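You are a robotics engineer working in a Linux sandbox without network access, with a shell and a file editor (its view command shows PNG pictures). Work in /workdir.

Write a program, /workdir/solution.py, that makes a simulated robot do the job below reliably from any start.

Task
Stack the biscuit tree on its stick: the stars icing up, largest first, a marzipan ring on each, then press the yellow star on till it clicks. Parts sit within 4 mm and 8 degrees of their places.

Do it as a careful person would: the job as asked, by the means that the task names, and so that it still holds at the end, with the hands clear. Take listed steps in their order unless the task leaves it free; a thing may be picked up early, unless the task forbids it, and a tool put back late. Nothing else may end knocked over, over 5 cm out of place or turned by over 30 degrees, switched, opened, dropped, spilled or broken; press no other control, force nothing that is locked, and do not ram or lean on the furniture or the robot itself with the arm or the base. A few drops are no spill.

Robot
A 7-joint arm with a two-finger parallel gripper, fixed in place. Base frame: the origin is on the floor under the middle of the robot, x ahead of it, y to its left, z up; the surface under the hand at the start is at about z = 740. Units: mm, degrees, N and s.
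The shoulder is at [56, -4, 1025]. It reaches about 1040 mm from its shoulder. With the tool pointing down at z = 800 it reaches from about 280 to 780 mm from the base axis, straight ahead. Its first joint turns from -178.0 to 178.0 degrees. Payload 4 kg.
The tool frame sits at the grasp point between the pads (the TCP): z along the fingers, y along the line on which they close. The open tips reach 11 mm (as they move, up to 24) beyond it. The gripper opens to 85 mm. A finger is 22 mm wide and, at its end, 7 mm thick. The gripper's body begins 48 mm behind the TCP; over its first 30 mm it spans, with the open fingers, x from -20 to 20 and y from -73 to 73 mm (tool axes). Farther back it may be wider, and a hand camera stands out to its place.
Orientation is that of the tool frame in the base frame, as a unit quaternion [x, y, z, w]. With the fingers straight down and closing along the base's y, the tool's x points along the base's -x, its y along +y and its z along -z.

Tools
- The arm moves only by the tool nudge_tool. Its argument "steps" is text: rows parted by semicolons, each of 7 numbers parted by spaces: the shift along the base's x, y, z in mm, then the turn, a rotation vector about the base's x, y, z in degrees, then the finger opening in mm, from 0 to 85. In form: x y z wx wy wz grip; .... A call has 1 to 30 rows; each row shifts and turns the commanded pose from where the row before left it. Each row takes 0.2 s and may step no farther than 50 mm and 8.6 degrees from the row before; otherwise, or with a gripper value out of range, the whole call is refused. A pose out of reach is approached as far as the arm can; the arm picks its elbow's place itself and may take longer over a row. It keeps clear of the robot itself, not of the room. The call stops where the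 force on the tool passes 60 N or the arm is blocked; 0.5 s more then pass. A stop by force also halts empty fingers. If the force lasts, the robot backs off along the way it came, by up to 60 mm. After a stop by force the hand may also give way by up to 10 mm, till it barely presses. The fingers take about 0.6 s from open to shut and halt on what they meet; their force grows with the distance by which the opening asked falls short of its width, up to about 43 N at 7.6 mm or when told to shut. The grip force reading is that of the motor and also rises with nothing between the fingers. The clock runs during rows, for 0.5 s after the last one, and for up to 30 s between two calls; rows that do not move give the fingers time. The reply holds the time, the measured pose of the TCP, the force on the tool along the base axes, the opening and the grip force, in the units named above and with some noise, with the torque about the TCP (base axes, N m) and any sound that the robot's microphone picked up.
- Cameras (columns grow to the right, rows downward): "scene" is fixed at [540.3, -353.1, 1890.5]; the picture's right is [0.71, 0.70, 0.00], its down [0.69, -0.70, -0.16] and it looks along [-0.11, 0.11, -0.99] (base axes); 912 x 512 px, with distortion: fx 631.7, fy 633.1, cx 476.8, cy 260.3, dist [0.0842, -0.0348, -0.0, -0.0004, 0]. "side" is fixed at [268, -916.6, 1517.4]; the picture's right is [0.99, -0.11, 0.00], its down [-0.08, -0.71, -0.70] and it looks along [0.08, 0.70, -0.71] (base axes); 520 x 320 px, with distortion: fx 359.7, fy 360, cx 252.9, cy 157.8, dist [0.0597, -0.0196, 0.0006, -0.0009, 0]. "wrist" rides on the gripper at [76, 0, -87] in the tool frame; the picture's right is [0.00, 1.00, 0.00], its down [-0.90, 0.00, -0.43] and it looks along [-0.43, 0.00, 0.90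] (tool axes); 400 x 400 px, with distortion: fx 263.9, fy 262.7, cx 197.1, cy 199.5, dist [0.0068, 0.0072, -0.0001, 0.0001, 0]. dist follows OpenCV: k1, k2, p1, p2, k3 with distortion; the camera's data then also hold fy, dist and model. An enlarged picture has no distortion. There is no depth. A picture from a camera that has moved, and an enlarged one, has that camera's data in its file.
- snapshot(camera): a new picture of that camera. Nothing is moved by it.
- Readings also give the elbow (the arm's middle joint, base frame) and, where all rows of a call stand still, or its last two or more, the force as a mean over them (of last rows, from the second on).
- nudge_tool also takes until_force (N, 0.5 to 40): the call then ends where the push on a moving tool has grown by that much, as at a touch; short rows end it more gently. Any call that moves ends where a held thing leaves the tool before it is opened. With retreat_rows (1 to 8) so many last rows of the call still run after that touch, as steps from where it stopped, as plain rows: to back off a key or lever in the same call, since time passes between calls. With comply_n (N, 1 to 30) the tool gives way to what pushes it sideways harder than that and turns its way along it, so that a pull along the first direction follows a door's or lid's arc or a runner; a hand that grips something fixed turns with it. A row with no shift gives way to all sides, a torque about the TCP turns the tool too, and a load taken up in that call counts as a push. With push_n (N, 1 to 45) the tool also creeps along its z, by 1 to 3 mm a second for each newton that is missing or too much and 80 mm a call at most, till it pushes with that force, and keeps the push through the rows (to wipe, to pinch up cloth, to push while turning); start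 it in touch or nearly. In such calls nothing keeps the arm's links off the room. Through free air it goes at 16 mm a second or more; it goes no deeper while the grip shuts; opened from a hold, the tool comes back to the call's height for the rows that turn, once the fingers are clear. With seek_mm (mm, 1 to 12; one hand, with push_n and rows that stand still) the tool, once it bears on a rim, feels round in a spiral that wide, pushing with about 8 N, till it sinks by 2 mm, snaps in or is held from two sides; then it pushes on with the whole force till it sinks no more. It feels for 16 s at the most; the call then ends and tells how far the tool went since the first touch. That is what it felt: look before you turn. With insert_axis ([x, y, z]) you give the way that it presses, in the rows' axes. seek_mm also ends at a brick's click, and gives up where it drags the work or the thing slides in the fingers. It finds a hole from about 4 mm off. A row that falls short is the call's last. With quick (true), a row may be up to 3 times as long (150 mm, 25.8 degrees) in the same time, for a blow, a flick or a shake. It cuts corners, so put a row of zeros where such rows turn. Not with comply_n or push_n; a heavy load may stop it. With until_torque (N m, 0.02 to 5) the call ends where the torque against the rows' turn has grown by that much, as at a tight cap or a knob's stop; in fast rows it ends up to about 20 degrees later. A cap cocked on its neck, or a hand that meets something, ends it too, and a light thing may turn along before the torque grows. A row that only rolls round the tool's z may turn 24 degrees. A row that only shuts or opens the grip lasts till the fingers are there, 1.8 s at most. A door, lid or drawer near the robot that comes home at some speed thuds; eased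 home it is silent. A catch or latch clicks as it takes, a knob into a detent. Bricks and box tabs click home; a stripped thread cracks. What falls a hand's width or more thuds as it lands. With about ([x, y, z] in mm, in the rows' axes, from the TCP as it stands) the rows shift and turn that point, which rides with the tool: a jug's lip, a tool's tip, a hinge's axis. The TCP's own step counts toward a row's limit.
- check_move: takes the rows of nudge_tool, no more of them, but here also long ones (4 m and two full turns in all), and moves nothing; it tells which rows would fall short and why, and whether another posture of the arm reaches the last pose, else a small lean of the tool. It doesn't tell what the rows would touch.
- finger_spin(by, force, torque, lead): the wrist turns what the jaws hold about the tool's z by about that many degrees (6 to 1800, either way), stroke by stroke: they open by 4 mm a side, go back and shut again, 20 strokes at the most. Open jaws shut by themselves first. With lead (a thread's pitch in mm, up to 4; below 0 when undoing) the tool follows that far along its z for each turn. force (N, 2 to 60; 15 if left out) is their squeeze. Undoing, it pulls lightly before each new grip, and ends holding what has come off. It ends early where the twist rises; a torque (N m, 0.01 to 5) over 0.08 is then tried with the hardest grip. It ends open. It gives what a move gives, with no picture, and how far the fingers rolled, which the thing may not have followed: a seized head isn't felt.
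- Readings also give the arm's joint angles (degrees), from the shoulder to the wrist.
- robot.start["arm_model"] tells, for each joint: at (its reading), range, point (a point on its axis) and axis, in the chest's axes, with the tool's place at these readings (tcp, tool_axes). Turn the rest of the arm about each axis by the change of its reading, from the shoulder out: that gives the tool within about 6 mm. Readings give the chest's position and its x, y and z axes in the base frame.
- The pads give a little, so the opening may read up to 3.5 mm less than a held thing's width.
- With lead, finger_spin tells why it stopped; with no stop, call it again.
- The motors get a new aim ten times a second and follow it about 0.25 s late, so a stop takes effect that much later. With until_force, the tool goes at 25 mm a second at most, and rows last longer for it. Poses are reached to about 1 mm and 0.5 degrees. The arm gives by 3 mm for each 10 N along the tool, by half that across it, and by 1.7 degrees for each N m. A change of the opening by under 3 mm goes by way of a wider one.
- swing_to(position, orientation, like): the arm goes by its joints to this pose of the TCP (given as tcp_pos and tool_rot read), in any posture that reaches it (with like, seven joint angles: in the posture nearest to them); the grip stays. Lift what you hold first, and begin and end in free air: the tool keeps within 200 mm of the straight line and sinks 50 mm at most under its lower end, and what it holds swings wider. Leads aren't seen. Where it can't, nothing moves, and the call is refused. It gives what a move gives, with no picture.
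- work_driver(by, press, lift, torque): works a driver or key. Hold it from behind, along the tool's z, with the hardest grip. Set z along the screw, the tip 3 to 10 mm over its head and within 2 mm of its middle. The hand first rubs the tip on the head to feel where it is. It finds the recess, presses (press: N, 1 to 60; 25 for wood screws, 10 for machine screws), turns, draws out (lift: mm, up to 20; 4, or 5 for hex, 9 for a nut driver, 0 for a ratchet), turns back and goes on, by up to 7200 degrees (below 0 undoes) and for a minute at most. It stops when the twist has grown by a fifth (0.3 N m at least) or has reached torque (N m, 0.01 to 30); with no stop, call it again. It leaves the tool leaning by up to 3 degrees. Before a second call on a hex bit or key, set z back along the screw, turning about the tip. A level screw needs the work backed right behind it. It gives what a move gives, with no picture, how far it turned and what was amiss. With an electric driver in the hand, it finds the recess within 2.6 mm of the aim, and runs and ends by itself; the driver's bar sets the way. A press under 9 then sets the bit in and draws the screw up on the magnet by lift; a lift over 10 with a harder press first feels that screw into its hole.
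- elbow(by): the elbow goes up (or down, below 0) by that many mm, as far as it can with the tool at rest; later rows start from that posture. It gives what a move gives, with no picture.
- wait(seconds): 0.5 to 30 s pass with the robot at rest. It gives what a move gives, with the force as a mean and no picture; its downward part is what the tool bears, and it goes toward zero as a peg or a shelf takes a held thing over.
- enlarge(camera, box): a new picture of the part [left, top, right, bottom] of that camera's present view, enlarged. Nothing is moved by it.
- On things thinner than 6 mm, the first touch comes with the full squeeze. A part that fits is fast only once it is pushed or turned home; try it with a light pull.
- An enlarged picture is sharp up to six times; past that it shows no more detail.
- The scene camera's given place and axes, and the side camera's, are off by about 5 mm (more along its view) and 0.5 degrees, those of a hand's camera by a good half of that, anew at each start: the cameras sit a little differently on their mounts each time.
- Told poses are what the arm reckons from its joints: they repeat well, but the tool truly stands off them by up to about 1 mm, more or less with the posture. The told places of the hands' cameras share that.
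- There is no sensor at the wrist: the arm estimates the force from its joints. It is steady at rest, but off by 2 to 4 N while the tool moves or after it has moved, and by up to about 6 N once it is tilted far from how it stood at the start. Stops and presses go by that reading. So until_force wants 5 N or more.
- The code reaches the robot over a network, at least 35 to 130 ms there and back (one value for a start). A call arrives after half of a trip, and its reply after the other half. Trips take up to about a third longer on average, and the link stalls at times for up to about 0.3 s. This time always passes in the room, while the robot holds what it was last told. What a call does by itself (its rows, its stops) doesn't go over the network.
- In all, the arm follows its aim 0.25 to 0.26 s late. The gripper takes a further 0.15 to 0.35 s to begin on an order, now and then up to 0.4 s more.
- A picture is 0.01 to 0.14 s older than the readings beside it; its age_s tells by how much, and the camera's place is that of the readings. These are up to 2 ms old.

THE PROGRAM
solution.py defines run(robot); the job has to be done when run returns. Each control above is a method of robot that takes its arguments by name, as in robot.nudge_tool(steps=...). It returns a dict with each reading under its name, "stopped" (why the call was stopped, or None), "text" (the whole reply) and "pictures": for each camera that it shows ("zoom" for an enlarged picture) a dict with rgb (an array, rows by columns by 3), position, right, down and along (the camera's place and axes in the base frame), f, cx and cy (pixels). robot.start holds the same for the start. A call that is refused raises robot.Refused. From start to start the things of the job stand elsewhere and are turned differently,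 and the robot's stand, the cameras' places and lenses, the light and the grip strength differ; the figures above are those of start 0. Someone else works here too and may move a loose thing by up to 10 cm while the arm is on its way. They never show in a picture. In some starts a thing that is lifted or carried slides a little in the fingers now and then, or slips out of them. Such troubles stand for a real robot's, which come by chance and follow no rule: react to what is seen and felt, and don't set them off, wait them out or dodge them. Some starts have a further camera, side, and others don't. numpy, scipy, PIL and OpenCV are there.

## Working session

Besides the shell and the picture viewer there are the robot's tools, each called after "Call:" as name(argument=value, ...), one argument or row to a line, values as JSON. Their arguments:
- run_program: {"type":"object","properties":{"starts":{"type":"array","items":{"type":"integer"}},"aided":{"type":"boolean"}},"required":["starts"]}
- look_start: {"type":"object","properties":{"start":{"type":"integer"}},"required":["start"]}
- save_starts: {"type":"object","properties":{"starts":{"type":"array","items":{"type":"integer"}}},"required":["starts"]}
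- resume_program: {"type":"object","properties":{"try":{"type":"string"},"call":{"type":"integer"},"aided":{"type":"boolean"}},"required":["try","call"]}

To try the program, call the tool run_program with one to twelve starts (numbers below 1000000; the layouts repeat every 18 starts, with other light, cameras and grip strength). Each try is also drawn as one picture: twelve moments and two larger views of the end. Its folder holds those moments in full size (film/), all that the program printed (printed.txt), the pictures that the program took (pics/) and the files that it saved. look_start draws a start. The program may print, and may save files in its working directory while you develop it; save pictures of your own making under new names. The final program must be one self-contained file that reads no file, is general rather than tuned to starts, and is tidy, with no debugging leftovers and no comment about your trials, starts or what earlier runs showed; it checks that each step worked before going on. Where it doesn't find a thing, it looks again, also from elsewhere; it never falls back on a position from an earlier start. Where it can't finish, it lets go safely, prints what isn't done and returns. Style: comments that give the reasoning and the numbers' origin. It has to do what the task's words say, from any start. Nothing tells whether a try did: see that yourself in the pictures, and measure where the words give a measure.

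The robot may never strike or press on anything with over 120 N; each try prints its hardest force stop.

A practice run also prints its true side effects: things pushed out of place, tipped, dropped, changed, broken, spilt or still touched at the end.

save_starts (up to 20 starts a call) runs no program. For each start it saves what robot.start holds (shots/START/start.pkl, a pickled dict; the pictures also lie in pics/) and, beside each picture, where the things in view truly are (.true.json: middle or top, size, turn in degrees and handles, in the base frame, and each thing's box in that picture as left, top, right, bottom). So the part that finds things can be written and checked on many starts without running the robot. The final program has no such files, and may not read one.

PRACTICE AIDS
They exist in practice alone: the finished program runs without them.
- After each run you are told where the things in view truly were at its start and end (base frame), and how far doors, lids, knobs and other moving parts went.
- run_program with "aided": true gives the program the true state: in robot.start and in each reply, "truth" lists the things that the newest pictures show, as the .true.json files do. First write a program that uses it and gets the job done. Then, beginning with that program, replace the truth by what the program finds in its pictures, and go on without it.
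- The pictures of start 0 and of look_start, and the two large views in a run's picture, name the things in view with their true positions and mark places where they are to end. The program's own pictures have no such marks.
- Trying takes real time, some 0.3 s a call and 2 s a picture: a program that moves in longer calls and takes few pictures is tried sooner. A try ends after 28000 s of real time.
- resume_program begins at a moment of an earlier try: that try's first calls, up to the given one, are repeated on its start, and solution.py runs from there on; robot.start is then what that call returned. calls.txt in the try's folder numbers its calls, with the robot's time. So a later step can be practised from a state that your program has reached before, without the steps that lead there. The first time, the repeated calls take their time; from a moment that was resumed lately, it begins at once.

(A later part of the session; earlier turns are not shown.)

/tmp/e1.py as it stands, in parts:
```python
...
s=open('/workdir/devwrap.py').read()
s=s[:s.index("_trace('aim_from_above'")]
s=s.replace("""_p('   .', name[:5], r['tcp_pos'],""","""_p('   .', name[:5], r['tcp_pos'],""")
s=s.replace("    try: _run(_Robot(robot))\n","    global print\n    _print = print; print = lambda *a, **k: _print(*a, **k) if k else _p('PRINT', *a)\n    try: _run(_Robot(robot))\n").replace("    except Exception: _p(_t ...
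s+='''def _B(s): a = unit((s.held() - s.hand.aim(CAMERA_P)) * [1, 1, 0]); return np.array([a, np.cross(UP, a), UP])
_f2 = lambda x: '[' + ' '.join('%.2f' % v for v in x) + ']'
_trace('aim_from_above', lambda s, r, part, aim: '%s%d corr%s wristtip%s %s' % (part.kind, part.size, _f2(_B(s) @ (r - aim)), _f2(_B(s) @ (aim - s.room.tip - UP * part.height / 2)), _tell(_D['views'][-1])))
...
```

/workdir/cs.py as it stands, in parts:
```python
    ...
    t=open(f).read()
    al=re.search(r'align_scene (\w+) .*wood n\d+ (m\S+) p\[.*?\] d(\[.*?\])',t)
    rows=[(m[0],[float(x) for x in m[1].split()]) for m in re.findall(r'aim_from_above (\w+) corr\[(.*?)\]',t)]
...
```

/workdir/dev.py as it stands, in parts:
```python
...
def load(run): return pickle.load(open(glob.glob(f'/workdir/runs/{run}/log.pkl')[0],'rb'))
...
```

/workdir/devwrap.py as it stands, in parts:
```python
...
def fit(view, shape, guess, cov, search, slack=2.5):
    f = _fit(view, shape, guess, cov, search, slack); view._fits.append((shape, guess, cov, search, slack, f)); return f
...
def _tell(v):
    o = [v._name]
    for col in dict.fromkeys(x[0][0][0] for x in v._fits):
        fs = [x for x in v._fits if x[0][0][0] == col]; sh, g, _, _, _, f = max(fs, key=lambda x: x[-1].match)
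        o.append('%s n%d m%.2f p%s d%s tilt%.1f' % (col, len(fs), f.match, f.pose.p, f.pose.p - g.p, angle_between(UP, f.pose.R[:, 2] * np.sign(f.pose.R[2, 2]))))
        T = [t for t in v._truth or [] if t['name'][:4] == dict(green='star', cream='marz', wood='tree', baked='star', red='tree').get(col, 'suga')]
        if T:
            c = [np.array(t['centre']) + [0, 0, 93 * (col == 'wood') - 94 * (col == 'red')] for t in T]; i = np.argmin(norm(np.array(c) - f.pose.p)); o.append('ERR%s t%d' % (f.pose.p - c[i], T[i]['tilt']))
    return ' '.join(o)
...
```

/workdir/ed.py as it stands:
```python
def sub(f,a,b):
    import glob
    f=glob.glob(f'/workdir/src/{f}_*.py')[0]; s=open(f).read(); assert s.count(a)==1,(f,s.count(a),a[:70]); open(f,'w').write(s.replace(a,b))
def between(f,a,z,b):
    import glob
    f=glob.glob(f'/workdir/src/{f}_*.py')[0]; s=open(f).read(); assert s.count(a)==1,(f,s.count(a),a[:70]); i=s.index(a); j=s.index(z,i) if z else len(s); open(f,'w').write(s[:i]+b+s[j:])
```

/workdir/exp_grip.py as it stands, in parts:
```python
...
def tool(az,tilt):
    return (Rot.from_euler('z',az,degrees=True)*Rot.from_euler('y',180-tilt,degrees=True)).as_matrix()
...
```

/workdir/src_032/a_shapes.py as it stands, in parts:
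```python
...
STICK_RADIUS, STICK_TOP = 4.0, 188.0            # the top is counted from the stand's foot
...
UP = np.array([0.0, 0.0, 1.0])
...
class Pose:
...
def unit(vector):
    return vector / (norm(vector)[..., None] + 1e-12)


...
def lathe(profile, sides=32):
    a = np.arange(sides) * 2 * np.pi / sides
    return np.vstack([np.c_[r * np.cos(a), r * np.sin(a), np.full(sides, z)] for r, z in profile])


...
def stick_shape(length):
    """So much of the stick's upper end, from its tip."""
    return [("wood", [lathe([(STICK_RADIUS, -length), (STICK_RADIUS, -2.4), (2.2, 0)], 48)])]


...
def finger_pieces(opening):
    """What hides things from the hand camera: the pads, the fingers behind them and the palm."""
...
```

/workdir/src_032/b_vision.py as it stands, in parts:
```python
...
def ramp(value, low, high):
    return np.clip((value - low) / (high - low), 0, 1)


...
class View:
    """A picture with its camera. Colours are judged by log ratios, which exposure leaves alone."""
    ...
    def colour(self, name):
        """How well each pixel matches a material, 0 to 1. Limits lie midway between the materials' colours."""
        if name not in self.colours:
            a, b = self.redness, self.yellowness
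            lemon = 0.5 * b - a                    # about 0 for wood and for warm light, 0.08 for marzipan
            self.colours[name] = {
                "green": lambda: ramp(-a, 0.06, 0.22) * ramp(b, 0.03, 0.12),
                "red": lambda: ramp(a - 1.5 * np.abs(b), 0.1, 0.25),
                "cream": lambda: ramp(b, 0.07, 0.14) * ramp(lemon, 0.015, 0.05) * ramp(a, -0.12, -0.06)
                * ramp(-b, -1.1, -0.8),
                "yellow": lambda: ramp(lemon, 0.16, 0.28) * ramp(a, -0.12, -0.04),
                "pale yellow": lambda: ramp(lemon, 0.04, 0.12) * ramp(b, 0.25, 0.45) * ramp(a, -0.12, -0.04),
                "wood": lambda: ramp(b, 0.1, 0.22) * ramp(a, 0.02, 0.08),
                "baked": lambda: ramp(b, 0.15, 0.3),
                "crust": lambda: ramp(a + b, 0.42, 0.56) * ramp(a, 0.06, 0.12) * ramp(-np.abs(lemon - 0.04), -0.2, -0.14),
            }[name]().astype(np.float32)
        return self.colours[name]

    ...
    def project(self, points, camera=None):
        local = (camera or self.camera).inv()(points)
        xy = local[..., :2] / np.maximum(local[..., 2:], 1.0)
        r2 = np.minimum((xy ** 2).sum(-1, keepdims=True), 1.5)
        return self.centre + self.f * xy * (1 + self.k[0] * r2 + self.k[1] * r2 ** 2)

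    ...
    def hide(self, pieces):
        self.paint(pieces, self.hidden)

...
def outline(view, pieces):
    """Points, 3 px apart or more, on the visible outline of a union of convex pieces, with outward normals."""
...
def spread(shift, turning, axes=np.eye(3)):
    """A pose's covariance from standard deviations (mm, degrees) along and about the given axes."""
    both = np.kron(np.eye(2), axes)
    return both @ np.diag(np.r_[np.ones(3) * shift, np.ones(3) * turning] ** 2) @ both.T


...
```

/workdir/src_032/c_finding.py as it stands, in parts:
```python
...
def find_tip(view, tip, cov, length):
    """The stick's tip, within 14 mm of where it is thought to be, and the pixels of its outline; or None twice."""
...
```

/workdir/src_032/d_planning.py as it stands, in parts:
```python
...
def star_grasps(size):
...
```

```bash
cd /workdir && cat > sq.py <<'E'
import re,glob,sys
for f in sorted(glob.glob(f'runs/{sys.argv[1]}/dev.txt')):
    cur=None; seq=[]; prev=None; out=[]; shut=None
    for l in open(f):
        m=re.search(r'plan (\w+) (\S+) cost',l)
        if m: cur=m[2]; seq=[]
        m=re.search(r' g (\S+) (\S+) ',l)
        if m:
            w,F=float(m[1]),float(m[2])
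            if cur is None and w<3: shut=F
            if F>1:
                if prev is None or prev<=1: seq.append([])
                if seq: seq[-1].append(F)
            prev=F
        if re.search(r'#\d+ (MISHAP )?take ',l) and cur in sys.argv[2:]: out.append(cur+':'+' '.join('%.1f'%(sum(s[:2])/len(s[:2])) for s in seq)+('!' if 'MISHAP' in l else ''))
    print(f[5:-8],shut,' | '.join(out))
E
python3 sq.py '03[0-3]_*' 108; grep -B1 -A1 -E "#(5[89]|6.|7.) .* lag" runs/033_start47/dev.txt | grep lag | cut -c1-70
```

```text
030_start11 18.7 
031_start10 30.8 108:15.7
031_start11 18.7 108:10.9 13.4 13.7 13.5 15.7
031_start2 16.1 108:13.1 16.8
031_start3 18.0 108:14.5 12.8 17.1
031_start4 31.3 108:11.0 11.7 11.8 15.2 | 108:8.3 11.3 11.1 14.7 15.1
031_start7 26.9 108:9.5 11.9 12.6 13.1 15.9
032_start19 30.9 108:10.1 11.6 11.8 15.9
032_start23 35.3 108:8.6! | 108:8.7 12.5 12.8 13.2 16.6
032_start24 21.6 108:10.6 10.6 13.2 13.5 15.4
032_start27 18.3 108:10.1 12.1 12.5 14.9 15.6
032_start30 22.7 108:13.4 13.5 16.1
032_start31 26.7 108:9.8 12.5 12.6 13.0 16.5
032_start33 30.0 108:10.6 10.9 11.6 15.1! | 108:8.7 11.4 11.2 11.4 15.2
032_start35 26.1 108:15.7
033_start36 16.3 108:15.1
033_start38 20.8 108:12.8 15.2 14.9 15.1 20.4
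033_start39 18.4 108:10.7 12.8 12.6 12.6 17.1 | 108:10.9 12.8 13.0 12.9 17.1 | 108:10.8 12.8 12.4 13.4 17.0
033_start40 19.8 108:10.9 12.4 12.4 15.1! | 108:10.4 13.1 13.2 15.2
033_start43 27.3 108:12.8 16.1
033_start44 19.4 108:13.5 13.8 16.1
033_start46 25.2 108:2.0! | 108:13.2 13.4 17.1
033_start47 17.4 108:13.3 17.1
033_start50 19.3 108:13.8 13.7 14.4 18.9
033_start52 15.9 108:12.8 15.9
   99 #58       lag [-0.61 -0.12 -0.30] enter move
  100 #59       lag [-0.15 1.02 -0.50] enter move
  101 #60       lag [-0.48 0.50 -0.50] _sinks sinks
  102 #62       lag [-0.14 0.12 -0.19] _sinks sinks
  103 #64       lag [-0.15 0.32 -0.20] _sinks sinks
  105 #66       lag [-0.22 0.55 0.51] _sinks sinks
  106 #68       lag [-0.40 0.35 0.29] _sinks sinks
  108 #70       lag [-0.62 0.67 0.30] _sinks sinks
  110 #72       lag [-0.41 0.88 -0.22] _sinks sinks
  111 #74       lag [0.02 0.26 0.39] _sinks sinks
  113 #76       lag [-0.50 0.56 0.18] _sinks sinks
  115 #79       lag [0.10 0.30 0.20] thread let_go
```

```bash
cd /workdir && cat > al.py <<'E'
import pickle,glob,sys,numpy as np,cv2,os
if not os.path.exists('al.pkl'):
    A=[]
    for f in sorted(glob.glob('runs/03[0-3]_*/log.pkl')):
        L=pickle.load(open(f,'rb'))
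        A+=[(f[5:-8],v) for v in L if 'align_scene' in v['name']]
    pickle.dump(A,open('al.pkl','wb'))
A=pickle.load(open('al.pkl','rb'))
exec(''.join(open('src/'+n).read() for n in sorted(os.listdir('src')) if n.endswith('.py')))
np.set_printoptions(precision=2,suppress=True)
T=[]
for name,v in A:
    sh,g,c,se,sl,fp,m=v['fits'][0]
    view=View(v['picture'],Pose(*v['camera']),v['cast'])
    tip=g[1]
    found,edges=find_tip(view,tip,spread([4,4,.1],.1),60)
    old=max(v['fits'],key=lambda x:x[-1]+0.03*(x[3]==0))
    print(name,'old %.2f'%old[-1],found and 'new %.2f %s'%(found.match,found.pose.p-old[-2][1]))
    uv=view.project(found.pose.p if found else tip); k=3; r=30
    im=np.ascontiguousarray(v['picture']['rgb'][...,::-1]).astype(np.uint8)
    x0,y0=int(uv[0])-r,int(uv[1])-r
    im=cv2.resize(im[y0:y0+2*r,x0:x0+2*r],None,fx=k,fy=k,interpolation=cv2.INTER_CUBIC)
    if found:
        pts,_=outline(view,[found.pose(stick_shape(60)[0][1][0])])
        for p in view.project(pts): cv2.circle(im,tuple(((p-[x0,y0]+.5)*k).astype(int).tolist()),1,(255,0,0),-1)
    cv2.putText(im,name[1:3]+'_'+name[9:],(2,12),0,.45,(0,255,255)); T.append(im)
while len(T)%7: T.append(T[0]*0)
cv2.imwrite('v/a.jpg',np.vstack([np.hstack(T[i:i+7]) for i in range(0,len(T),7)]),[1,92])
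E
python3 al.py | awk '{printf "%s %s %s; ", $1,$3,$5}'
```

```text
030_start11 0.89 0.89; 031_start10 0.87 0.87; 031_start11 0.89 0.89; 031_start2 0.78 0.78; 031_start3 0.78 0.78; 031_start4 0.75 0.75; 031_start7 0.86 0.86; 032_start19 0.84 0.84; 032_start23 0.85 0.85; 032_start24 0.76 0.76; 032_start27 0.93 0.93; 032_start30 0.81 0.81; 032_start31 0.75 0.75; 032_start33 0.89 0.89; 032_start35 0.83 0.83; 033_start36 0.90 0.90; 033_start38 0.74 0.74; 033_start39 0.70 0.70; 033_start40 0.71 0.71; 033_start43 0.86 0.86; 033_start44 0.89 0.89; 033_start46 0.81 0.81; 033_start47 0.90 0.90; 033_start50 0.86 0.86; 033_start52 0.82 0.82; 
```

View /workdir/v/a.jpg

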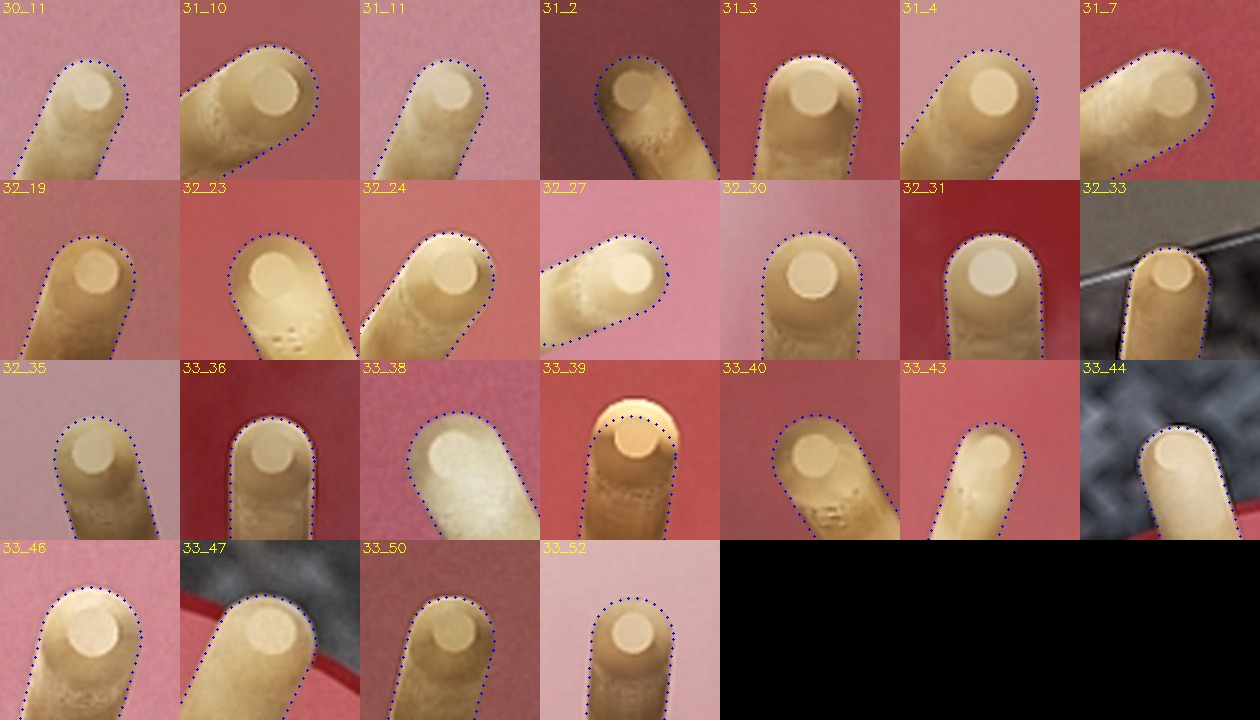

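```bash
cd /workdir && cp -r src src_033 && python3 - <<'E'
from ed import *
sub('b','''                "wood": lambda: ramp(b, 0.1, 0.22) * ramp(a, 0.02, 0.08),''','''                "wood": lambda: ramp(b, 0.1, 0.22) * np.maximum(ramp(a, 0.02, 0.08), burnt_out),''')
sub('b','''            self.colours[name] = {''','''            burnt_out = ramp(self.rgb[..., 0], 240, 250)      # there the picture understates the red
            self.colours[name] = {''')
E
grep -n '"wood"' src/*.py; python3 al.py
```

```text
src/a_shapes.py:148:    layers = [("wood", biscuit)] if part.overturned else [("green", icing), ("baked", biscuit)]
src/a_shapes.py:154:    return [("wood", [lathe([(STICK_RADIUS, -length), (STICK_RADIUS, -2.4), (2.2, 0)], 48)])]
src/b_vision.py:52:                "wood": lambda: ramp(b, 0.1, 0.22) * np.maximum(ramp(a, 0.02, 0.08), burnt_out),
src/c_finding.py:153:    wood = top_down(view, view.colour("wood"), grid)
030_start11 old 0.89 new 0.89 [0. 0. 0.]
031_start10 old 0.87 new 0.87 [0. 0. 0.]
031_start11 old 0.89 new 0.89 [0. 0. 0.]
031_start2 old 0.78 new 0.78 [0. 0. 0.]
031_start3 old 0.78 new 0.78 [0. 0. 0.]
031_start4 old 0.75 new 0.75 [0. 0. 0.]
031_start7 old 0.86 new 0.86 [0. 0. 0.]
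032_start19 old 0.84 new 0.84 [0. 0. 0.]
032_start23 old 0.85 new 0.85 [0. 0. 0.]
032_start24 old 0.76 new 0.76 [0. 0. 0.]
032_start27 old 0.93 new 0.93 [0. 0. 0.]
032_start30 old 0.81 new 0.81 [0. 0. 0.]
032_start31 old 0.75 new 0.75 [0. 0. 0.]
032_start33 old 0.89 new 0.89 [0. 0. 0.]
032_start35 old 0.83 new 0.83 [0. 0. 0.]
033_start36 old 0.90 new 0.90 [0. 0. 0.]
033_start38 old 0.74 new 0.74 [0. 0. 0.]
033_start39 old 0.70 new 0.84 [-1.4   0.98 -0.  ]
033_start40 old 0.71 new 0.71 [0. 0. 0.]
033_start43 old 0.86 new 0.86 [0. 0. 0.]
033_start44 old 0.89 new 0.89 [0. 0. 0.]
033_start46 old 0.81 new 0.81 [0. 0. 0.]
033_start47 old 0.90 new 0.90 [0. 0. 0.]
033_start50 old 0.86 new 0.86 [0. 0. 0.]
033_start52 old 0.82 new 0.82 [0. 0. 0.]
```

View /workdir/v/a.jpg

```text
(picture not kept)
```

```bash
cd /workdir && python3 st.py '032_*' '033_start[45]*' '033_start3[68]'; grep -H "sinks False" runs/03[1-3]_*/dev.txt | grep -v start39 | sed -E 's/runs\///; s/\/dev.txt://; s/  +/ /g' | cut -c1-110
```

```text
starL 66 used 66 mean [0.74 0.03] sd [0.45 0.29] max [1.88 0.92] | tip 66 [-0.06  0.    0.  ] [0.21 0.25 0.23] m [0.85 0.91 0.94]
ring 117 used 107 mean [ 0.61 -0.01] sd [0.45 0.33] max [1.68 1.64] | tip 115 [-0.1  -0.01 -0.1 ] [0.22 0.27 0.22] m [0.   0.75 0.86]
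star 48 used 45 mean [ 1.08 -0.01] sd [0.49 0.32] max [2.33 0.91] | tip 45 [-0.05  0.06 -0.07] [0.15 0.2  0.18] m [0.   0.74 0.84]
topper 16 used 0 mean [nan nan] sd [nan nan] max [0. 0.] | tip 13 [-0.57  0.02  0.47] [0.38 0.22 0.23] m [0.78 0.93 0.96]
('starL', True) 66 ok 65 mean [ 0.13 -0.   -0.05  0.05] sd [0.09 0.02 0.1  0.14] max [0.38 0.1  0.43 0.7 ]
('starL', False) 427 ok 427 mean [ 0.02 -0.   -0.02  0.08] sd [0.12 0.03 0.13 0.22] max [0.34 0.28 0.15 4.3 ]
('ring', True) 117 ok 112 mean [ 0.11  0.01 -0.04  0.42] sd [0.05 0.03 0.06 1.36] max [ 0.34  0.19  0.28 13.  ]
('star', True) 48 ok 48 mean [ 0.23 -0.   -0.09  0.23] sd [0.12 0.02 0.06 0.57] max [0.57 0.07 0.05 3.6 ]
('topper', True) 16 ok 16 mean [ 0.   -0.   -0.07  0.11] sd [0.1  0.04 0.18 0.09] max [0.33 0.08 0.08 0.3 ]
lag rms [0.38 0.45 0.36 0.43 0.49 0.36 0.44 0.47 0.43 0.44 0.45 0.42]
031_start10 728 #515 sinks False ring24 z -5.3 slid [0.07 0.06 -0.14] tilt 9.4
031_start7 344 #239 sinks False star88 z -5.6 slid [0.03 -0.03 2.81] tilt 4.4
031_start7 403 #291 sinks False ring24 z -5.8 slid [0.11 0.01 -0.08] tilt 7.7
031_start7 823 #567 sinks False ring24 z -5.7 slid [0.09 0.01 -0.06] tilt 9.2
032_start31 748 #533 sinks False ring24 z -5.7 slid [0.13 0.02 -0.00] tilt 8.0
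032_start35 818 #571 sinks False ring24 z -5.5 slid [0.28 -0.05 -0.13] tilt 10.2
032_start35 825 #582 sinks False ring24 z -5.4 slid [0.09 -0.09 -0.43] tilt 14.7
032_start35 833 #594 sinks False ring24 z -5.5 slid [-0.20 -0.00 -0.20] tilt 9.9
033_start36 97 #57 sinks False star108 z -5.9 slid [0.21 -0.06 1.20] tilt 1.7
033_start40 672 #497 sinks False ring24 z -5.4 slid [0.19 0.06 1.53] tilt 0.0/workdir/st.py:21: RuntimeWarning: Mean of empty slice.
  a=np.array(a); u=(a[:,:2]!=0).any(1); w=(a[:,2:5]!=0).any(1); print(k,len(a),'used',u.sum(),'mean',a[u,:2].mean(0),'sd',a[u,:2].std(0),'max',abs(a[u,:2]).max(0,initial=0),'| tip',w.sum(),a[w,2:5].mean(0),a[w,2:5].std(0),'m',np.percentile(a[:,5],[0,20,50]))
numpy/_core/_methods.py:136: RuntimeWarning: invalid value encountered in divide
  ret = um.true_divide(
numpy/_core/_methods.py:222: RuntimeWarning: Degrees of freedom <= 0 for slice
  ret = _var(a, axis=axis, dtype=dtype, out=out, ddof=ddof,
numpy/_core/_methods.py:180: RuntimeWarning: invalid value encountered in divide
  arrmean = um.true_divide(arrmean, div, out=arrmean,
numpy/_core/_methods.py:211: RuntimeWarning: invalid value encountered in divide
  ret = um.true_divide(
```

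```bash
cd /workdir && sed -n '76,79p' runs/033_start47/calls.txt | cut -c1-330; cp solution.py solution_033.py; cat > solution.py <<'E'
import numpy as np, cv2
def run(robot):
    G=OPENING
    T=[]
    def pic():
        T.append(cv2.resize(robot.enlarge(camera='wrist',box=[60,60,340,340])['pictures']['zoom']['rgb'][...,::-1].astype(np.uint8),(330,330)))
    def mv(x,y,z,name):
        r=robot.nudge_tool(steps=f'{x} {y} {z} 0 0 0 {G}',until_force=7)
        print(name,r['tcp_pos'],r['force'],r['grip_width'],r['grasp_force'],r['stopped'],'crash' in r['text'])
        return not r['stopped']
    pic()
    for m in [(1.5,0,0),(1.5,0,0),(-3,0,0),(-2,0,0),(0,3,0),(0,-5,0),(0,-1,0)]:
        if not mv(*m,str(m)): break
    pic()
    for m in [(0,-1.5,-4.5),(0,-1.5,-4.5),(0,-1.5,-4.5),(0,-1.5,-4.5)]:
        ok=mv(*m,str(m)); pic()
        if not ok: break
    while len(T)%3: T.append(T[0]*0)
    cv2.imwrite('t.jpg',np.vstack([np.hstack(T[i:i+3]) for i in range(0,len(T),3)]))
E
```

```text
76 113.1 s nudge_tool
77 113.2 s enlarge
78 114.5 s nudge_tool
79 115.3 s nudge_tool
```

```bash
cd /workdir && head -4 runs/033_start47/dev.txt | cut -c1-110; cat src/d_planning.py | sed -n '/^Grasp/,$p'
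```

```text
    0 #1    . nudge [519.0, -160.3, 1027.4] F [-0.2, -0.4, 0.5] g 0.0 17.2 [   6   28   42   78  -19   80 -144
    0 #2    . nudge [519.0, -160.3, 1027.4] F [0.0, -0.5, 0.9] g 0.0 17.4 [   6   28   42   78  -19   80 -144]
    0 #3    . nudge [519.0, -160.3, 1027.4] F [-0.4, -0.5, 0.7] g 85.1 0.0 [   6   28   42   78  -19   80 -144
    0 #4    . nudge [519.0, -160.3, 1027.4] F [-0.1, -0.1, 0.8] g 85.1 0.2 [   6   28   42   78  -19   80 -144
Grasp = namedtuple("Grasp", "hold width cost")   # hold: the tool's pose in the part's frame
FINGER_ROOM = 11.0                               # the fingers come and go so much wider than the part


def grasp_at(corner, azimuth, lean, width, cost):
    """The grasp that has the pads' lowest corners on either side of this point of the part."""
    R = leaning(azimuth, lean)
    return Grasp(Pose(R, np.array(corner) - R @ [np.sign(lean) * PAD_HALF, 0, tip_reach(width)]), width, cost)


def star_grasps(size):
    notch, tip = star_flank(size)
    shoulder = rz(30)[:2, :2] @ tip
    flare = 30 + bearing(tip - notch)
    for lean in (-55, -45, -30, -15, 10, 15, 20, 25, 30, 35, 40, 45, 55, 65, 75):
        # Over two neighbouring points, turned so that one pad lies flat on a flank: that keeps a large star level.
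        # The pads cover both points' shoulders, and stay back from the next points, which stand square to them.
        slope = np.radians(lean % 90)
        front = min(2 * PAD_HALF * np.cos(slope), 9 / np.tan(slope))
        best = np.interp(lean % 90, [25, 45, 65], [2, -3, -9])
        back = max(best, front + 0.12 * size + 6.5 - shoulder[0])
        # At other leans than 10 to 25 degrees the pads have too little of a heavy star's flanks.
        weak = np.interp(size, [78, 108], [0, 14]) * ramp(abs(lean - 15), 8, 15)
        for azimuth in (31 + flare, 29 - flare) if back * np.tan(slope) < 1.6 else ():
            corner = rz(30) @ [-shoulder[0], 0, -4] - rz(azimuth)[:, 0] * back
            yield grasp_at(corner, azimuth, lean, 2 * shoulder[1] * np.cos(np.radians(flare)),
                           min(abs(lean - 20) / 8, 3) + (back - best) / 2 + (size < 70) + weak)
        # A small star fits between the fingers from point to point, and so hangs by its middle.
        if size + FINGER_ROOM < FULL_OPEN:
            yield grasp_at([0, (lean % 90 - 45) / 8, -4], 90, lean, size, abs(lean - 25) / 25)


def ring_grasps():
    for lean in (-90, -75, -60, -50, -30, 10, 20, 30, 34, 38, 42, 46, 60, 75):
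        ahead = np.sign(lean) * np.interp(abs(lean), [10, 38, 60, 90], [-5, 0, -0.5, 8])
        yield grasp_at([ahead, 0, -4.8], 0, lean, RING_SIZE, abs(lean - 28) / 25)
    # Pads that stay back from the middle hold less of the ring, but reach one that stands on its rim.
    yield grasp_at([-5, 0, -7], 0, 46, RING_SIZE, 5)


def topper_grasps():
    """By its faces, above the socket; or else, as when it has fallen over, from side to side or end to end."""
    for lean in (-40, -20, 0, 15, 25, 40):
        corner = [np.interp(lean, [-40, -15, 0, 15, 40], [3, 9, 0, -9, -3]), 0, -6]
        yield grasp_at(corner, 0, lean, TOPPER_PLATE, abs(lean - 15) / 25)
    for lean in (-70, -55, -45, -35, -20, 0, 20, 35, 45, 55, 70):
        for azimuth in (0, 90, 180, 270):
            level, width = (0, TOPPER_HEIGHT) if azimuth % 180 else (9.3, TOPPER_SIZE)
            grasp = grasp_at(rz(azimuth) @ [(lean - 45 * np.sign(lean)) / 6, 0, -2], azimuth, lean, width, 9)
            hold = Pose(rz(90) @ ry(90), level * UP) @ grasp.hold
            yield Grasp(hold, width, grasp.cost + 3 * hold.R[2, 2])


@lru_cache(None)
def grasps_of(part):
    """The ways to hold a part, and the turns that map the part onto itself."""
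    if part.kind == "star":
        return list(star_grasps(part.size)), [rz(60 * i) for i in range(6)]
    if part == RING:
        return list(ring_grasps()), [rx(flip) @ rz(yaw) for flip in (0, 180) for yaw in range(0, 360, 6)]
    return list(topper_grasps()), [rz(0), rz(180)]


def stick_room(hold, width, length):
    """The gap between the hand and a stick that reaches so far up through the held part's middle."""
    gaps = [50.0]
    for points, _ in hand_solids(round(width)):
        points = hold(points).astype(np.float32)
        beside = points[points[:, 2] < length + 4, :2]
        if len(beside):
            gaps.append(-cv2.pointPolygonTest(cv2.convexHull(beside), (0, 0), True))
    return min(gaps) - STICK_RADIUS


def can_seat(room, part, hold, width):
    """Whether a part that is held like this can go down the stick, to within 5 mm of its seat."""
    if part.kind == "star" and unit(hold(CAMERA_P))[2] < 0.1:
        return False                             # seen edge-on, a star can't be measured in the fingers
    return (part == TOPPER or stick_room(hold, width, room.bare() - part.height / 2) > 3) \
        and overhang(part, hold, width) < 5


def overhang(part, hold, width):
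    """How far the fingers reach below a part that they hold level."""
    return max(0.0, -part.height / 2 - hold(np.vstack(pad_pieces(width)))[:, 2].min())


def placings(room, hold, width, low, high):
    """The ways to lower a part from high to low: (cost, yaw, joint angles at the top)."""
    options = []
    for yaw in range(0, 360, 15):
        tools = [Pose(rz(yaw), p) @ hold for p in (low, high)]
        cost = strain(*tools)
        if cost < np.inf:
            cost += room.risk(tools[0], min(width + FINGER_ROOM, FULL_OPEN), tree=norm((low - room.tip)[:2]) > 20)
            options.append((cost, yaw, joints_for(tools[1])))
    return [option for option in options if option[0] < 20]


def approach(tool):
    """The way from a grasp straight up, as far as the pads allow without rubbing."""
    return unit(UP - tool.R[:, 1] * tool.R[2, 1])


def plan_grasp(room, thing, pose):
    """The best Grasp for a part that lies in this pose, and the pose turned to suit it; None without any."""
    part, options = thing.part, []
    grasps, symmetries = grasps_of(part)
    for grasp in grasps:
        ways = placings(room, grasp.hold, grasp.width, room.seat(part), room.tip + 50 * UP)
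        # A hold that won't do for the stick still serves to lay the part where it is easier to take.
        if part.overturned:
            detour = np.interp(angle_between(grasp.hold.R[:, 2], -UP), [39, 40, 55], [25, 10, 0])   # leaning, it can turn it
        elif ways and can_seat(room, part, grasp.hold, grasp.width):
            gap = stick_room(grasp.hold, grasp.width, room.bare())
            detour = np.interp(gap, [3, 7, 12], [6, 2, 0]) * (part != TOPPER)
        else:
            detour = 25
        for symmetry in symmetries:
            turned = pose @ Pose(symmetry)
            tool = turned @ grasp.hold
            if tool.R[2, 2] < -0.55:
                q = joints_for(tool)
                onward = min((cost + travel(q, to) for cost, _, to in ways), default=0)
                cost = grasp.cost + detour + onward + strain(tool, tool.moved(110 * UP)) + 4 * abs(tool.R[2, 1])
                cost += 6 * sum(norm(turn_of(tool.R @ R.T)) < 20 for R in thing.tried)
                options.append((cost, grasp, turned))
    best, least = None, 70
    for cost, grasp, turned in sorted(options, key=lambda option: option[0]):
        if cost >= least:
            break
        cost += room.risk(turned @ grasp.hold, grasp.width + FINGER_ROOM, thing)
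        if cost < least:
            best, least = (grasp._replace(cost=cost), turned), cost
    return best
```

```bash
cd /workdir && G=$(python3 -c "
import os
exec(''.join(open('src/'+n).read() for n in sorted(os.listdir('src')) if n.endswith('.py')))
w=next(star_grasps(108)).width
print('%.3f'%(w-1.3-7.6*12.5/(17.3/.8)))"); echo $G; sed -i "s/OPENING/$G/" solution.py
```

```text
51.362
```

Call:
resume_program(
  try="033_start47",
  call=77,
)

```text
start 47: the program ran to its end; ended at 118 s after 11 calls; force stops 0; side effects: tree star0 broken; picture: runs/034_start47/film.png
truly, at the start (base frame, mm): tree stand middle [579.0, -183.0, 834.0], turned -132.0 degrees; star biscuit middle [488.0, -40.0, 745.0], turned -50.0 degrees; marzipan ring middle [685.0, 37.0, 764.0], turned 123.0 degrees; star biscuit middle [213.0, -394.0, 755.0], turned 135.0 degrees; marzipan ring middle [987.0, -5.0, 746.0], turned -11.0 degrees; star biscuit middle [504.0, -399.0, 763.0], turned 141.0 degrees; marzipan ring middle [379.0, -88.0, 746.0], turned 64.0 degrees; star biscuit middle [870.0, -53.0, 763.0], turned -44.0 degrees; marzipan ring middle [290.0, -220.0, 764.0], turned -139.0 degrees; star biscuit middle [303.0, -468.0, 759.0], turned 124.0 degrees; marzipan ring middle [419.0, -487.0, 746.0], turned -82.0 degrees; star biscuit middle [773.0, 138.0, 755.0], turned -103.0 degrees; marzipan ring middle [368.0, -201.0, 764.0], turned -81.0 degrees; star biscuit middle [441.0, -150.0, 745.0], turned -57.0 degrees; marzipan ring middle [182.0, -267.0, 746.0], turned -67.0 degrees; sugar star middle [361.0, -416.0, 781.0], turned -79.0 degrees
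truly, at the end (base frame, mm): tree stand middle [577.0, -187.0, 834.0], turned -132.0 degrees; star biscuit middle [-4029.0, 8133.0, -59995.0], turned -15.0 degrees; marzipan ring middle [685.0, 37.0, 764.0], turned 123.0 degrees; star biscuit middle [213.0, -394.0, 755.0], turned 135.0 degrees; marzipan ring middle [987.0, -5.0, 746.0], turned -11.0 degrees; star biscuit middle [504.0, -399.0, 763.0], turned 141.0 degrees; marzipan ring middle [379.0, -88.0, 746.0], turned 64.0 degrees; star biscuit middle [870.0, -53.0, 763.0], turned -44.0 degrees; marzipan ring middle [290.0, -220.0, 764.0], turned -139.0 degrees; star biscuit middle [303.0, -468.0, 759.0], turned 124.0 degrees; marzipan ring middle [419.0, -487.0, 746.0], turned -82.0 degrees; star biscuit middle [773.0, 138.0, 755.0], turned -103.0 degrees; marzipan ring middle [368.0, -201.0, 764.0], turned -81.0 degrees; star biscuit middle [441.0, -150.0, 745.0], turned -57.0 degrees; marzipan ring middle [182.0, -267.0, 746.0], turned -67.0 degrees; sugar star middle [361.0, -416.0, 781.0], turned -79.0 degrees
(1.5, 0, 0) [593.6, -139.2, 807.3] [0.2, -1.1, -1.1] 51.2 0.0 stopped in row 1: the held thing left the tool; the commanded pose is now the measured one True
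(0, -1.5, -4.5) [593.8, -140.6, 803.0] [-0.3, -0.6, -0.1] 51.2 0.0 None False
(0, -1.5, -4.5) [593.1, -142.1, 798.4] [0.1, 0.6, -1.0] 51.2 0.0 None False
(0, -1.5, -4.5) [593.5, -143.9, 793.5] [0.6, 0.2, -0.5] 51.2 0.1 None False
(0, -1.5, -4.5) [593.5, -144.8, 788.6] [0.0, -0.6, -1.2] 51.2 0.1 None False
```

```bash
cd /workdir && cat > solution.py <<'E'
def run(robot):
    def mv(x,y,z):
        r=robot.nudge_tool(steps=f'{x} {y} {z} 0 0 0 51.362',until_force=7)
        print(*r['tcp_pos'][:2],'F',*r['force'][:2],'g',r['grasp_force'],'CRASH'*('crash' in r['text']))
        return not r['stopped']
    for m in [(0,0,0),(-1,0,0)]+[(0.17,0.7,0)]*7+[(-1,-4,0)]+[(-0.5,0.12,0)]*10:
        if not mv(*m): break
E
```

```text
(no output)
```

Call:
resume_program(
  try="033_start47",
  call=77,
)

```text
start 47: the program ran to its end; ended at 119 s after 7 calls; force stops 0; side effects: tree star0 broken; picture: runs/035_start47/film.png
truly, at the start (base frame, mm): tree stand middle [579.0, -183.0, 834.0], turned -132.0 degrees; star biscuit middle [488.0, -40.0, 745.0], turned -50.0 degrees; marzipan ring middle [685.0, 37.0, 764.0], turned 123.0 degrees; star biscuit middle [213.0, -394.0, 755.0], turned 135.0 degrees; marzipan ring middle [987.0, -5.0, 746.0], turned -11.0 degrees; star biscuit middle [504.0, -399.0, 763.0], turned 141.0 degrees; marzipan ring middle [379.0, -88.0, 746.0], turned 64.0 degrees; star biscuit middle [870.0, -53.0, 763.0], turned -44.0 degrees; marzipan ring middle [290.0, -220.0, 764.0], turned -139.0 degrees; star biscuit middle [303.0, -468.0, 759.0], turned 124.0 degrees; marzipan ring middle [419.0, -487.0, 746.0], turned -82.0 degrees; star biscuit middle [773.0, 138.0, 755.0], turned -103.0 degrees; marzipan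 ring middle [368.0, -201.0, 764.0], turned -81.0 degrees; star biscuit middle [441.0, -150.0, 745.0], turned -57.0 degrees; marzipan ring middle [182.0, -267.0, 746.0], turned -67.0 degrees; sugar star middle [361.0, -416.0, 781.0], turned -79.0 degrees
truly, at the end (base frame, mm): tree stand middle [580.0, -185.0, 834.0], turned -133.0 degrees; star biscuit middle [-4029.0, 8133.0, -59995.0], turned -15.0 degrees; marzipan ring middle [685.0, 37.0, 764.0], turned 123.0 degrees; star biscuit middle [213.0, -394.0, 755.0], turned 135.0 degrees; marzipan ring middle [987.0, -5.0, 746.0], turned -11.0 degrees; star biscuit middle [504.0, -399.0, 763.0], turned 141.0 degrees; marzipan ring middle [379.0, -88.0, 746.0], turned 64.0 degrees; star biscuit middle [870.0, -53.0, 763.0], turned -44.0 degrees; marzipan ring middle [290.0, -220.0, 764.0], turned -139.0 degrees; star biscuit middle [303.0, -468.0, 759.0], turned 124.0 degrees; marzipan ring middle [419.0, -487.0, 746.0], turned -82.0 degrees; star biscuit middle [773.0, 138.0, 755.0], turned -103.0 degrees; marzipan ring middle [368.0, -201.0, 764.0], turned -81.0 degrees; star biscuit middle [441.0, -150.0, 745.0], turned -57.0 degrees; marzipan ring middle [182.0, -267.0, 746.0], turned -67.0 degrees; sugar star middle [361.0, -416.0, 781.0], turned -79.0 degrees
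592.4 -139.3 F -0.8 -0.3 g 16.5 
591.6 -139.3 F 0.8 -0.4 g 17.2 
591.3 -138.2 F 0.5 -0.6 g 17.1 
591.3 -138.3 F -0.1 -0.3 g 17.2 
591.3 -138.0 F 0.4 -1.5 g 16.9 
591.2 -137.8 F 0.4 -2.4 g 17.1 
592.5 -133.4 F 0.4 -1.0 g 0.1 CRASH
```

```bash
cd /workdir && python3 - <<'E'
from ed import *
sub('b','''                "wood": lambda: ramp(b, 0.1, 0.22) * np.maximum(ramp(a, 0.02, 0.08), burnt_out),''','''                "wood": lambda: ramp(b, 0.1, 0.22) * ramp(a, 0.02, 0.08),
                "stick": lambda: ramp(b, 0.1, 0.22) * np.maximum(ramp(a, 0.02, 0.08), burnt_out),''')
sub('a','''    return [("wood", [lathe([(STICK_RADIUS, -length)''','''    return [("stick", [lathe([(STICK_RADIUS, -length)''')
E
sed -i "s/wood='tree'/stick='tree', wood='star'/; s/93 \* (col == 'wood')/93 * (col == 'stick')/" devwrap.py
cat > dr.py <<'E'
import pickle,glob,sys,numpy as np,cv2,os,re
if not os.path.exists('dr.pkl'):
    A=[]
    for f in sorted(glob.glob('runs/03[23]_*/log.pkl')):
        L={v['name']:v for v in pickle.load(open(f,'rb'))}; seq={}
        for l in open(f[:-7]+'dev.txt'):
            m=re.search(r'follow_stand \[(.*?)\]',l)
            if m: tip=np.array(m[1].split(),float)
            m=re.search(r'#\d+ sight (\S+)',l)
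            if m: last=m[1]
            m=re.search(r'sinks True star(108|98|88)',l)
            if m: seq.setdefault(m[1],[]).append((tip,L[last]))
        A+=[(f[5:-8],k,s) for k,s in seq.items()]
    pickle.dump(A,open('dr.pkl','wb'))
A=pickle.load(open('dr.pkl','rb'))
exec(''.join(open('src/'+n).read() for n in sorted(os.listdir('src')) if n.endswith('.py')))
M=[];D=[]
for name,k,seq in A:
    o=[];s=[]
    for tip,v in seq:
        view=View(v['picture'],Pose(*v['camera']),v['cast']); tool=Pose(*v['tool'])
        view.hide([tool(p) for p in finger_pieces(int(k)*.53)])
        star=Pose(*v['fits'][0][-2]); top=min(tip[2]-star.p[2]-3,50)
        if top<15: continue
        shape=[('stick',[lathe([(4,5),(4,top)],48)])]
        g=np.r_[tip[:2],star.p[2]]
        f=fit(view,shape,Pose(p=g),spread([1,1,.01],.1),0,slack=2)
        side=np.cross(UP,unit((star.p-view.camera.p)*[1,1,0]))
        o.append((star.p-f.pose.p)@side); s.append((f.pose.p-g)@side); M.append(f.match)
    D.append((o[0],o[-1],s[0],s[-1]-s[0],np.abs(o).max()))
    if k=='108': print(name[2:],'off',' '.join('%5.2f'%x for x in o),'| stick',' '.join('%5.2f'%x for x in s))
print(np.percentile(M,[0,5,20,50]),np.std(D,0),np.sort(np.array(D)[:,-1])[-12:])
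E
python3 dr.py
```

```text
2_start19 off  0.86  0.72  0.56  0.72  0.76  0.56  0.47 | stick  0.11  0.12  0.19  0.07  0.22  0.17  0.25
2_start23 off  0.58  0.59  0.23 -0.31 -0.33 -0.11 -0.40 | stick -0.73 -0.83 -0.06  0.15  0.06  0.24  0.06
2_start24 off  0.35  0.12  0.49 -0.16  0.42  0.47  0.33 | stick  0.23 -0.02 -0.03  0.20  0.02  0.06 -0.05
2_start27 off  0.91  0.89  0.95  0.68  0.92  0.93  0.91 | stick -0.13 -0.21 -0.30 -0.21 -0.11 -0.11 -0.10
2_start30 off -0.22 -0.45 -0.59 -0.09  0.07 -0.46 -0.31 | stick -0.07 -0.05 -0.03 -0.06 -0.09 -0.16 -0.06
2_start31 off -0.87 -0.92 -0.77 -0.98 -1.02 -0.75 -0.91 -0.95 | stick  0.03  0.04  0.11  0.29  0.17  0.14  0.24 -0.01
2_start33 off  0.22  0.27  0.23  0.68  0.38  0.58  0.43 | stick -0.02  0.10  0.02  0.05  0.03  0.02 -0.22
2_start35 off -0.28  0.26 -0.12 -0.27 -0.65  0.04  0.12 | stick -0.39 -0.32 -0.28 -0.20 -0.46 -0.15 -0.21
3_start36 off -0.85 -0.51 -0.53 -0.93 -0.76 -0.20  0.08 | stick -0.11 -0.20 -0.29 -0.10 -0.10 -0.13  0.15
3_start38 off  0.39  0.32  0.51  0.84  0.41  0.97  0.23 | stick -0.21 -0.19 -0.06 -0.23 -0.27 -0.24 -0.26
3_start40 off -0.24 -0.12 -0.03 -0.25 -0.08  0.04 -0.22 | stick -0.30 -0.25 -0.25 -0.21 -0.15 -0.29  0.10
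3_start43 off -0.29 -0.42  0.14  0.02 -0.36 -0.30 -0.38 | stick -0.08 -0.05  0.11  0.05  0.07  0.14 -0.09
3_start44 off  0.17  0.63 -0.21  0.01  0.11 -0.09 -0.09 | stick  0.00  0.03 -0.09  0.15 -0.07  0.05  0.06
3_start46 off  0.47  0.53  0.25  0.60  0.38  0.55  0.28 | stick -0.21 -0.10 -0.19 -0.09 -0.22 -0.32 -0.13
3_start47 off  0.72  0.77  1.09  1.03  0.85  1.08 | stick -0.61 -0.34 -0.31 -0.37 -0.33 -0.09
3_start50 off -0.28 -0.47 -0.19  0.22 -0.13 -0.04 -0.03 | stick  0.41  0.45  0.39  0.39  0.43  0.30  0.47
3_start52 off  0.48 -0.01  0.42  0.13 -0.11  0.32 -0.30 | stick  0.24  0.47  0.19  0.49  0.40  0.37  0.49
[0.00952381 0.7352381  0.82255977 0.92405063] [0.54649457 0.51615485 0.28488251 0.2404953  0.27786272] [0.95317061 0.95615051 0.96690218 0.97184031 0.98358358 1.02234111
 1.02953905 1.03559667 1.09234755 1.09631432 1.11172014 1.11364613]
```

```bash
cd /workdir && cat > lg.py <<'E'
import re,glob,sys,numpy as np
np.set_printoptions(precision=2,suppress=True,linewidth=200)
S=[]
for f in sorted(glob.glob(f'runs/{sys.argv[1]}/dev.txt')):
    seq=None
    for l in open(f):
        if ' over_tip ' in l: seq=[]; S.append(seq)
        m=re.search(r'lag \[(.*?)\] (\S+) (\S+)',l)
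        if m and seq is not None and m[2] in('enter','_sinks'): seq.append((m[2],np.array(m[1].split(),float)[:2]))
for k in range(1,11):
    R=[s for s in S if len(s)>k and all(x[0]==('enter' if i<3 else '_sinks') for i,x in enumerate(s[:k+1]))]
    if len(R)<5: break
    A=np.array([[x[1] for x in s[:k+1]] for s in R]).transpose(0,2,1).reshape(-1,k+1)
    X,y=A[:,max(0,k-4):k],A[:,k]
    c=np.linalg.lstsq(X,y,rcond=None)[0]
    o=[]
    for al in (.3,.4,.5,.6):
        e=0
        for i in range(k): e=e+al*(A[:,i]-e)
        o.append(np.std(y-e))
    print(k,len(R),'rms %.2f'%y.std(),'coef',c,'res %.2f'%(y-X@c).std(),'lead.6 %.2f'%(y-.6*A[:,k-1]).std(),'ema',np.array(o),'max %.2f'%abs(y-X@c).max())
E
python3 lg.py '03[1-3]_*'; grep -n "LARGE_STARS" src/*.py
```

```text
1 347 rms 0.45 coef [0.46] res 0.40 lead.6 0.41 ema [0.41 0.4  0.4  0.41] max 1.32
2 347 rms 0.46 coef [0.42 0.32] res 0.37 lead.6 0.40 ema [0.38 0.37 0.37 0.38] max 1.20
3 346 rms 0.45 coef [0.19 0.36 0.3 ] res 0.33 lead.6 0.37 ema [0.34 0.33 0.34 0.35] max 0.99
4 89 rms 0.34 coef [0.13 0.15 0.1  0.27] res 0.26 lead.6 0.29 ema [0.27 0.28 0.29 0.31] max 0.84
5 89 rms 0.40 coef [0.03 0.2  0.24 0.26] res 0.31 lead.6 0.34 ema [0.31 0.32 0.33 0.33] max 1.00
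6 89 rms 0.36 coef [0.18 0.18 0.13 0.26] res 0.26 lead.6 0.30 ema [0.26 0.27 0.28 0.29] max 0.65
7 89 rms 0.42 coef [0.08 0.28 0.15 0.47] res 0.29 lead.6 0.32 ema [0.29 0.29 0.3  0.3 ] max 0.90
8 89 rms 0.41 coef [0.14 0.07 0.26 0.44] res 0.28 lead.6 0.30 ema [0.28 0.28 0.28 0.28] max 0.78
9 67 rms 0.37 coef [ 0.26 -0.    0.16  0.28] res 0.28 lead.6 0.30 ema [0.29 0.3  0.31 0.32] max 0.66
10 45 rms 0.35 coef [0.18 0.31 0.11 0.1 ] res 0.27 lead.6 0.32 ema [0.29 0.3  0.32 0.33] max 0.89
src/a_shapes.py:42:LARGE_STARS = STARS[:4]                         # too wide for the fingers, so they are held by their edge
src/f_job.py:311:        if part not in LARGE_STARS or not can_seat(self.room, part, gripped, self.hand.reading["grip_width"]):
src/f_job.py:458:        if part in LARGE_STARS:
src/f_job.py:538:                    span = unit((low - tool.p) * [1, 1, 0]) * part.size * (part in LARGE_STARS)
```

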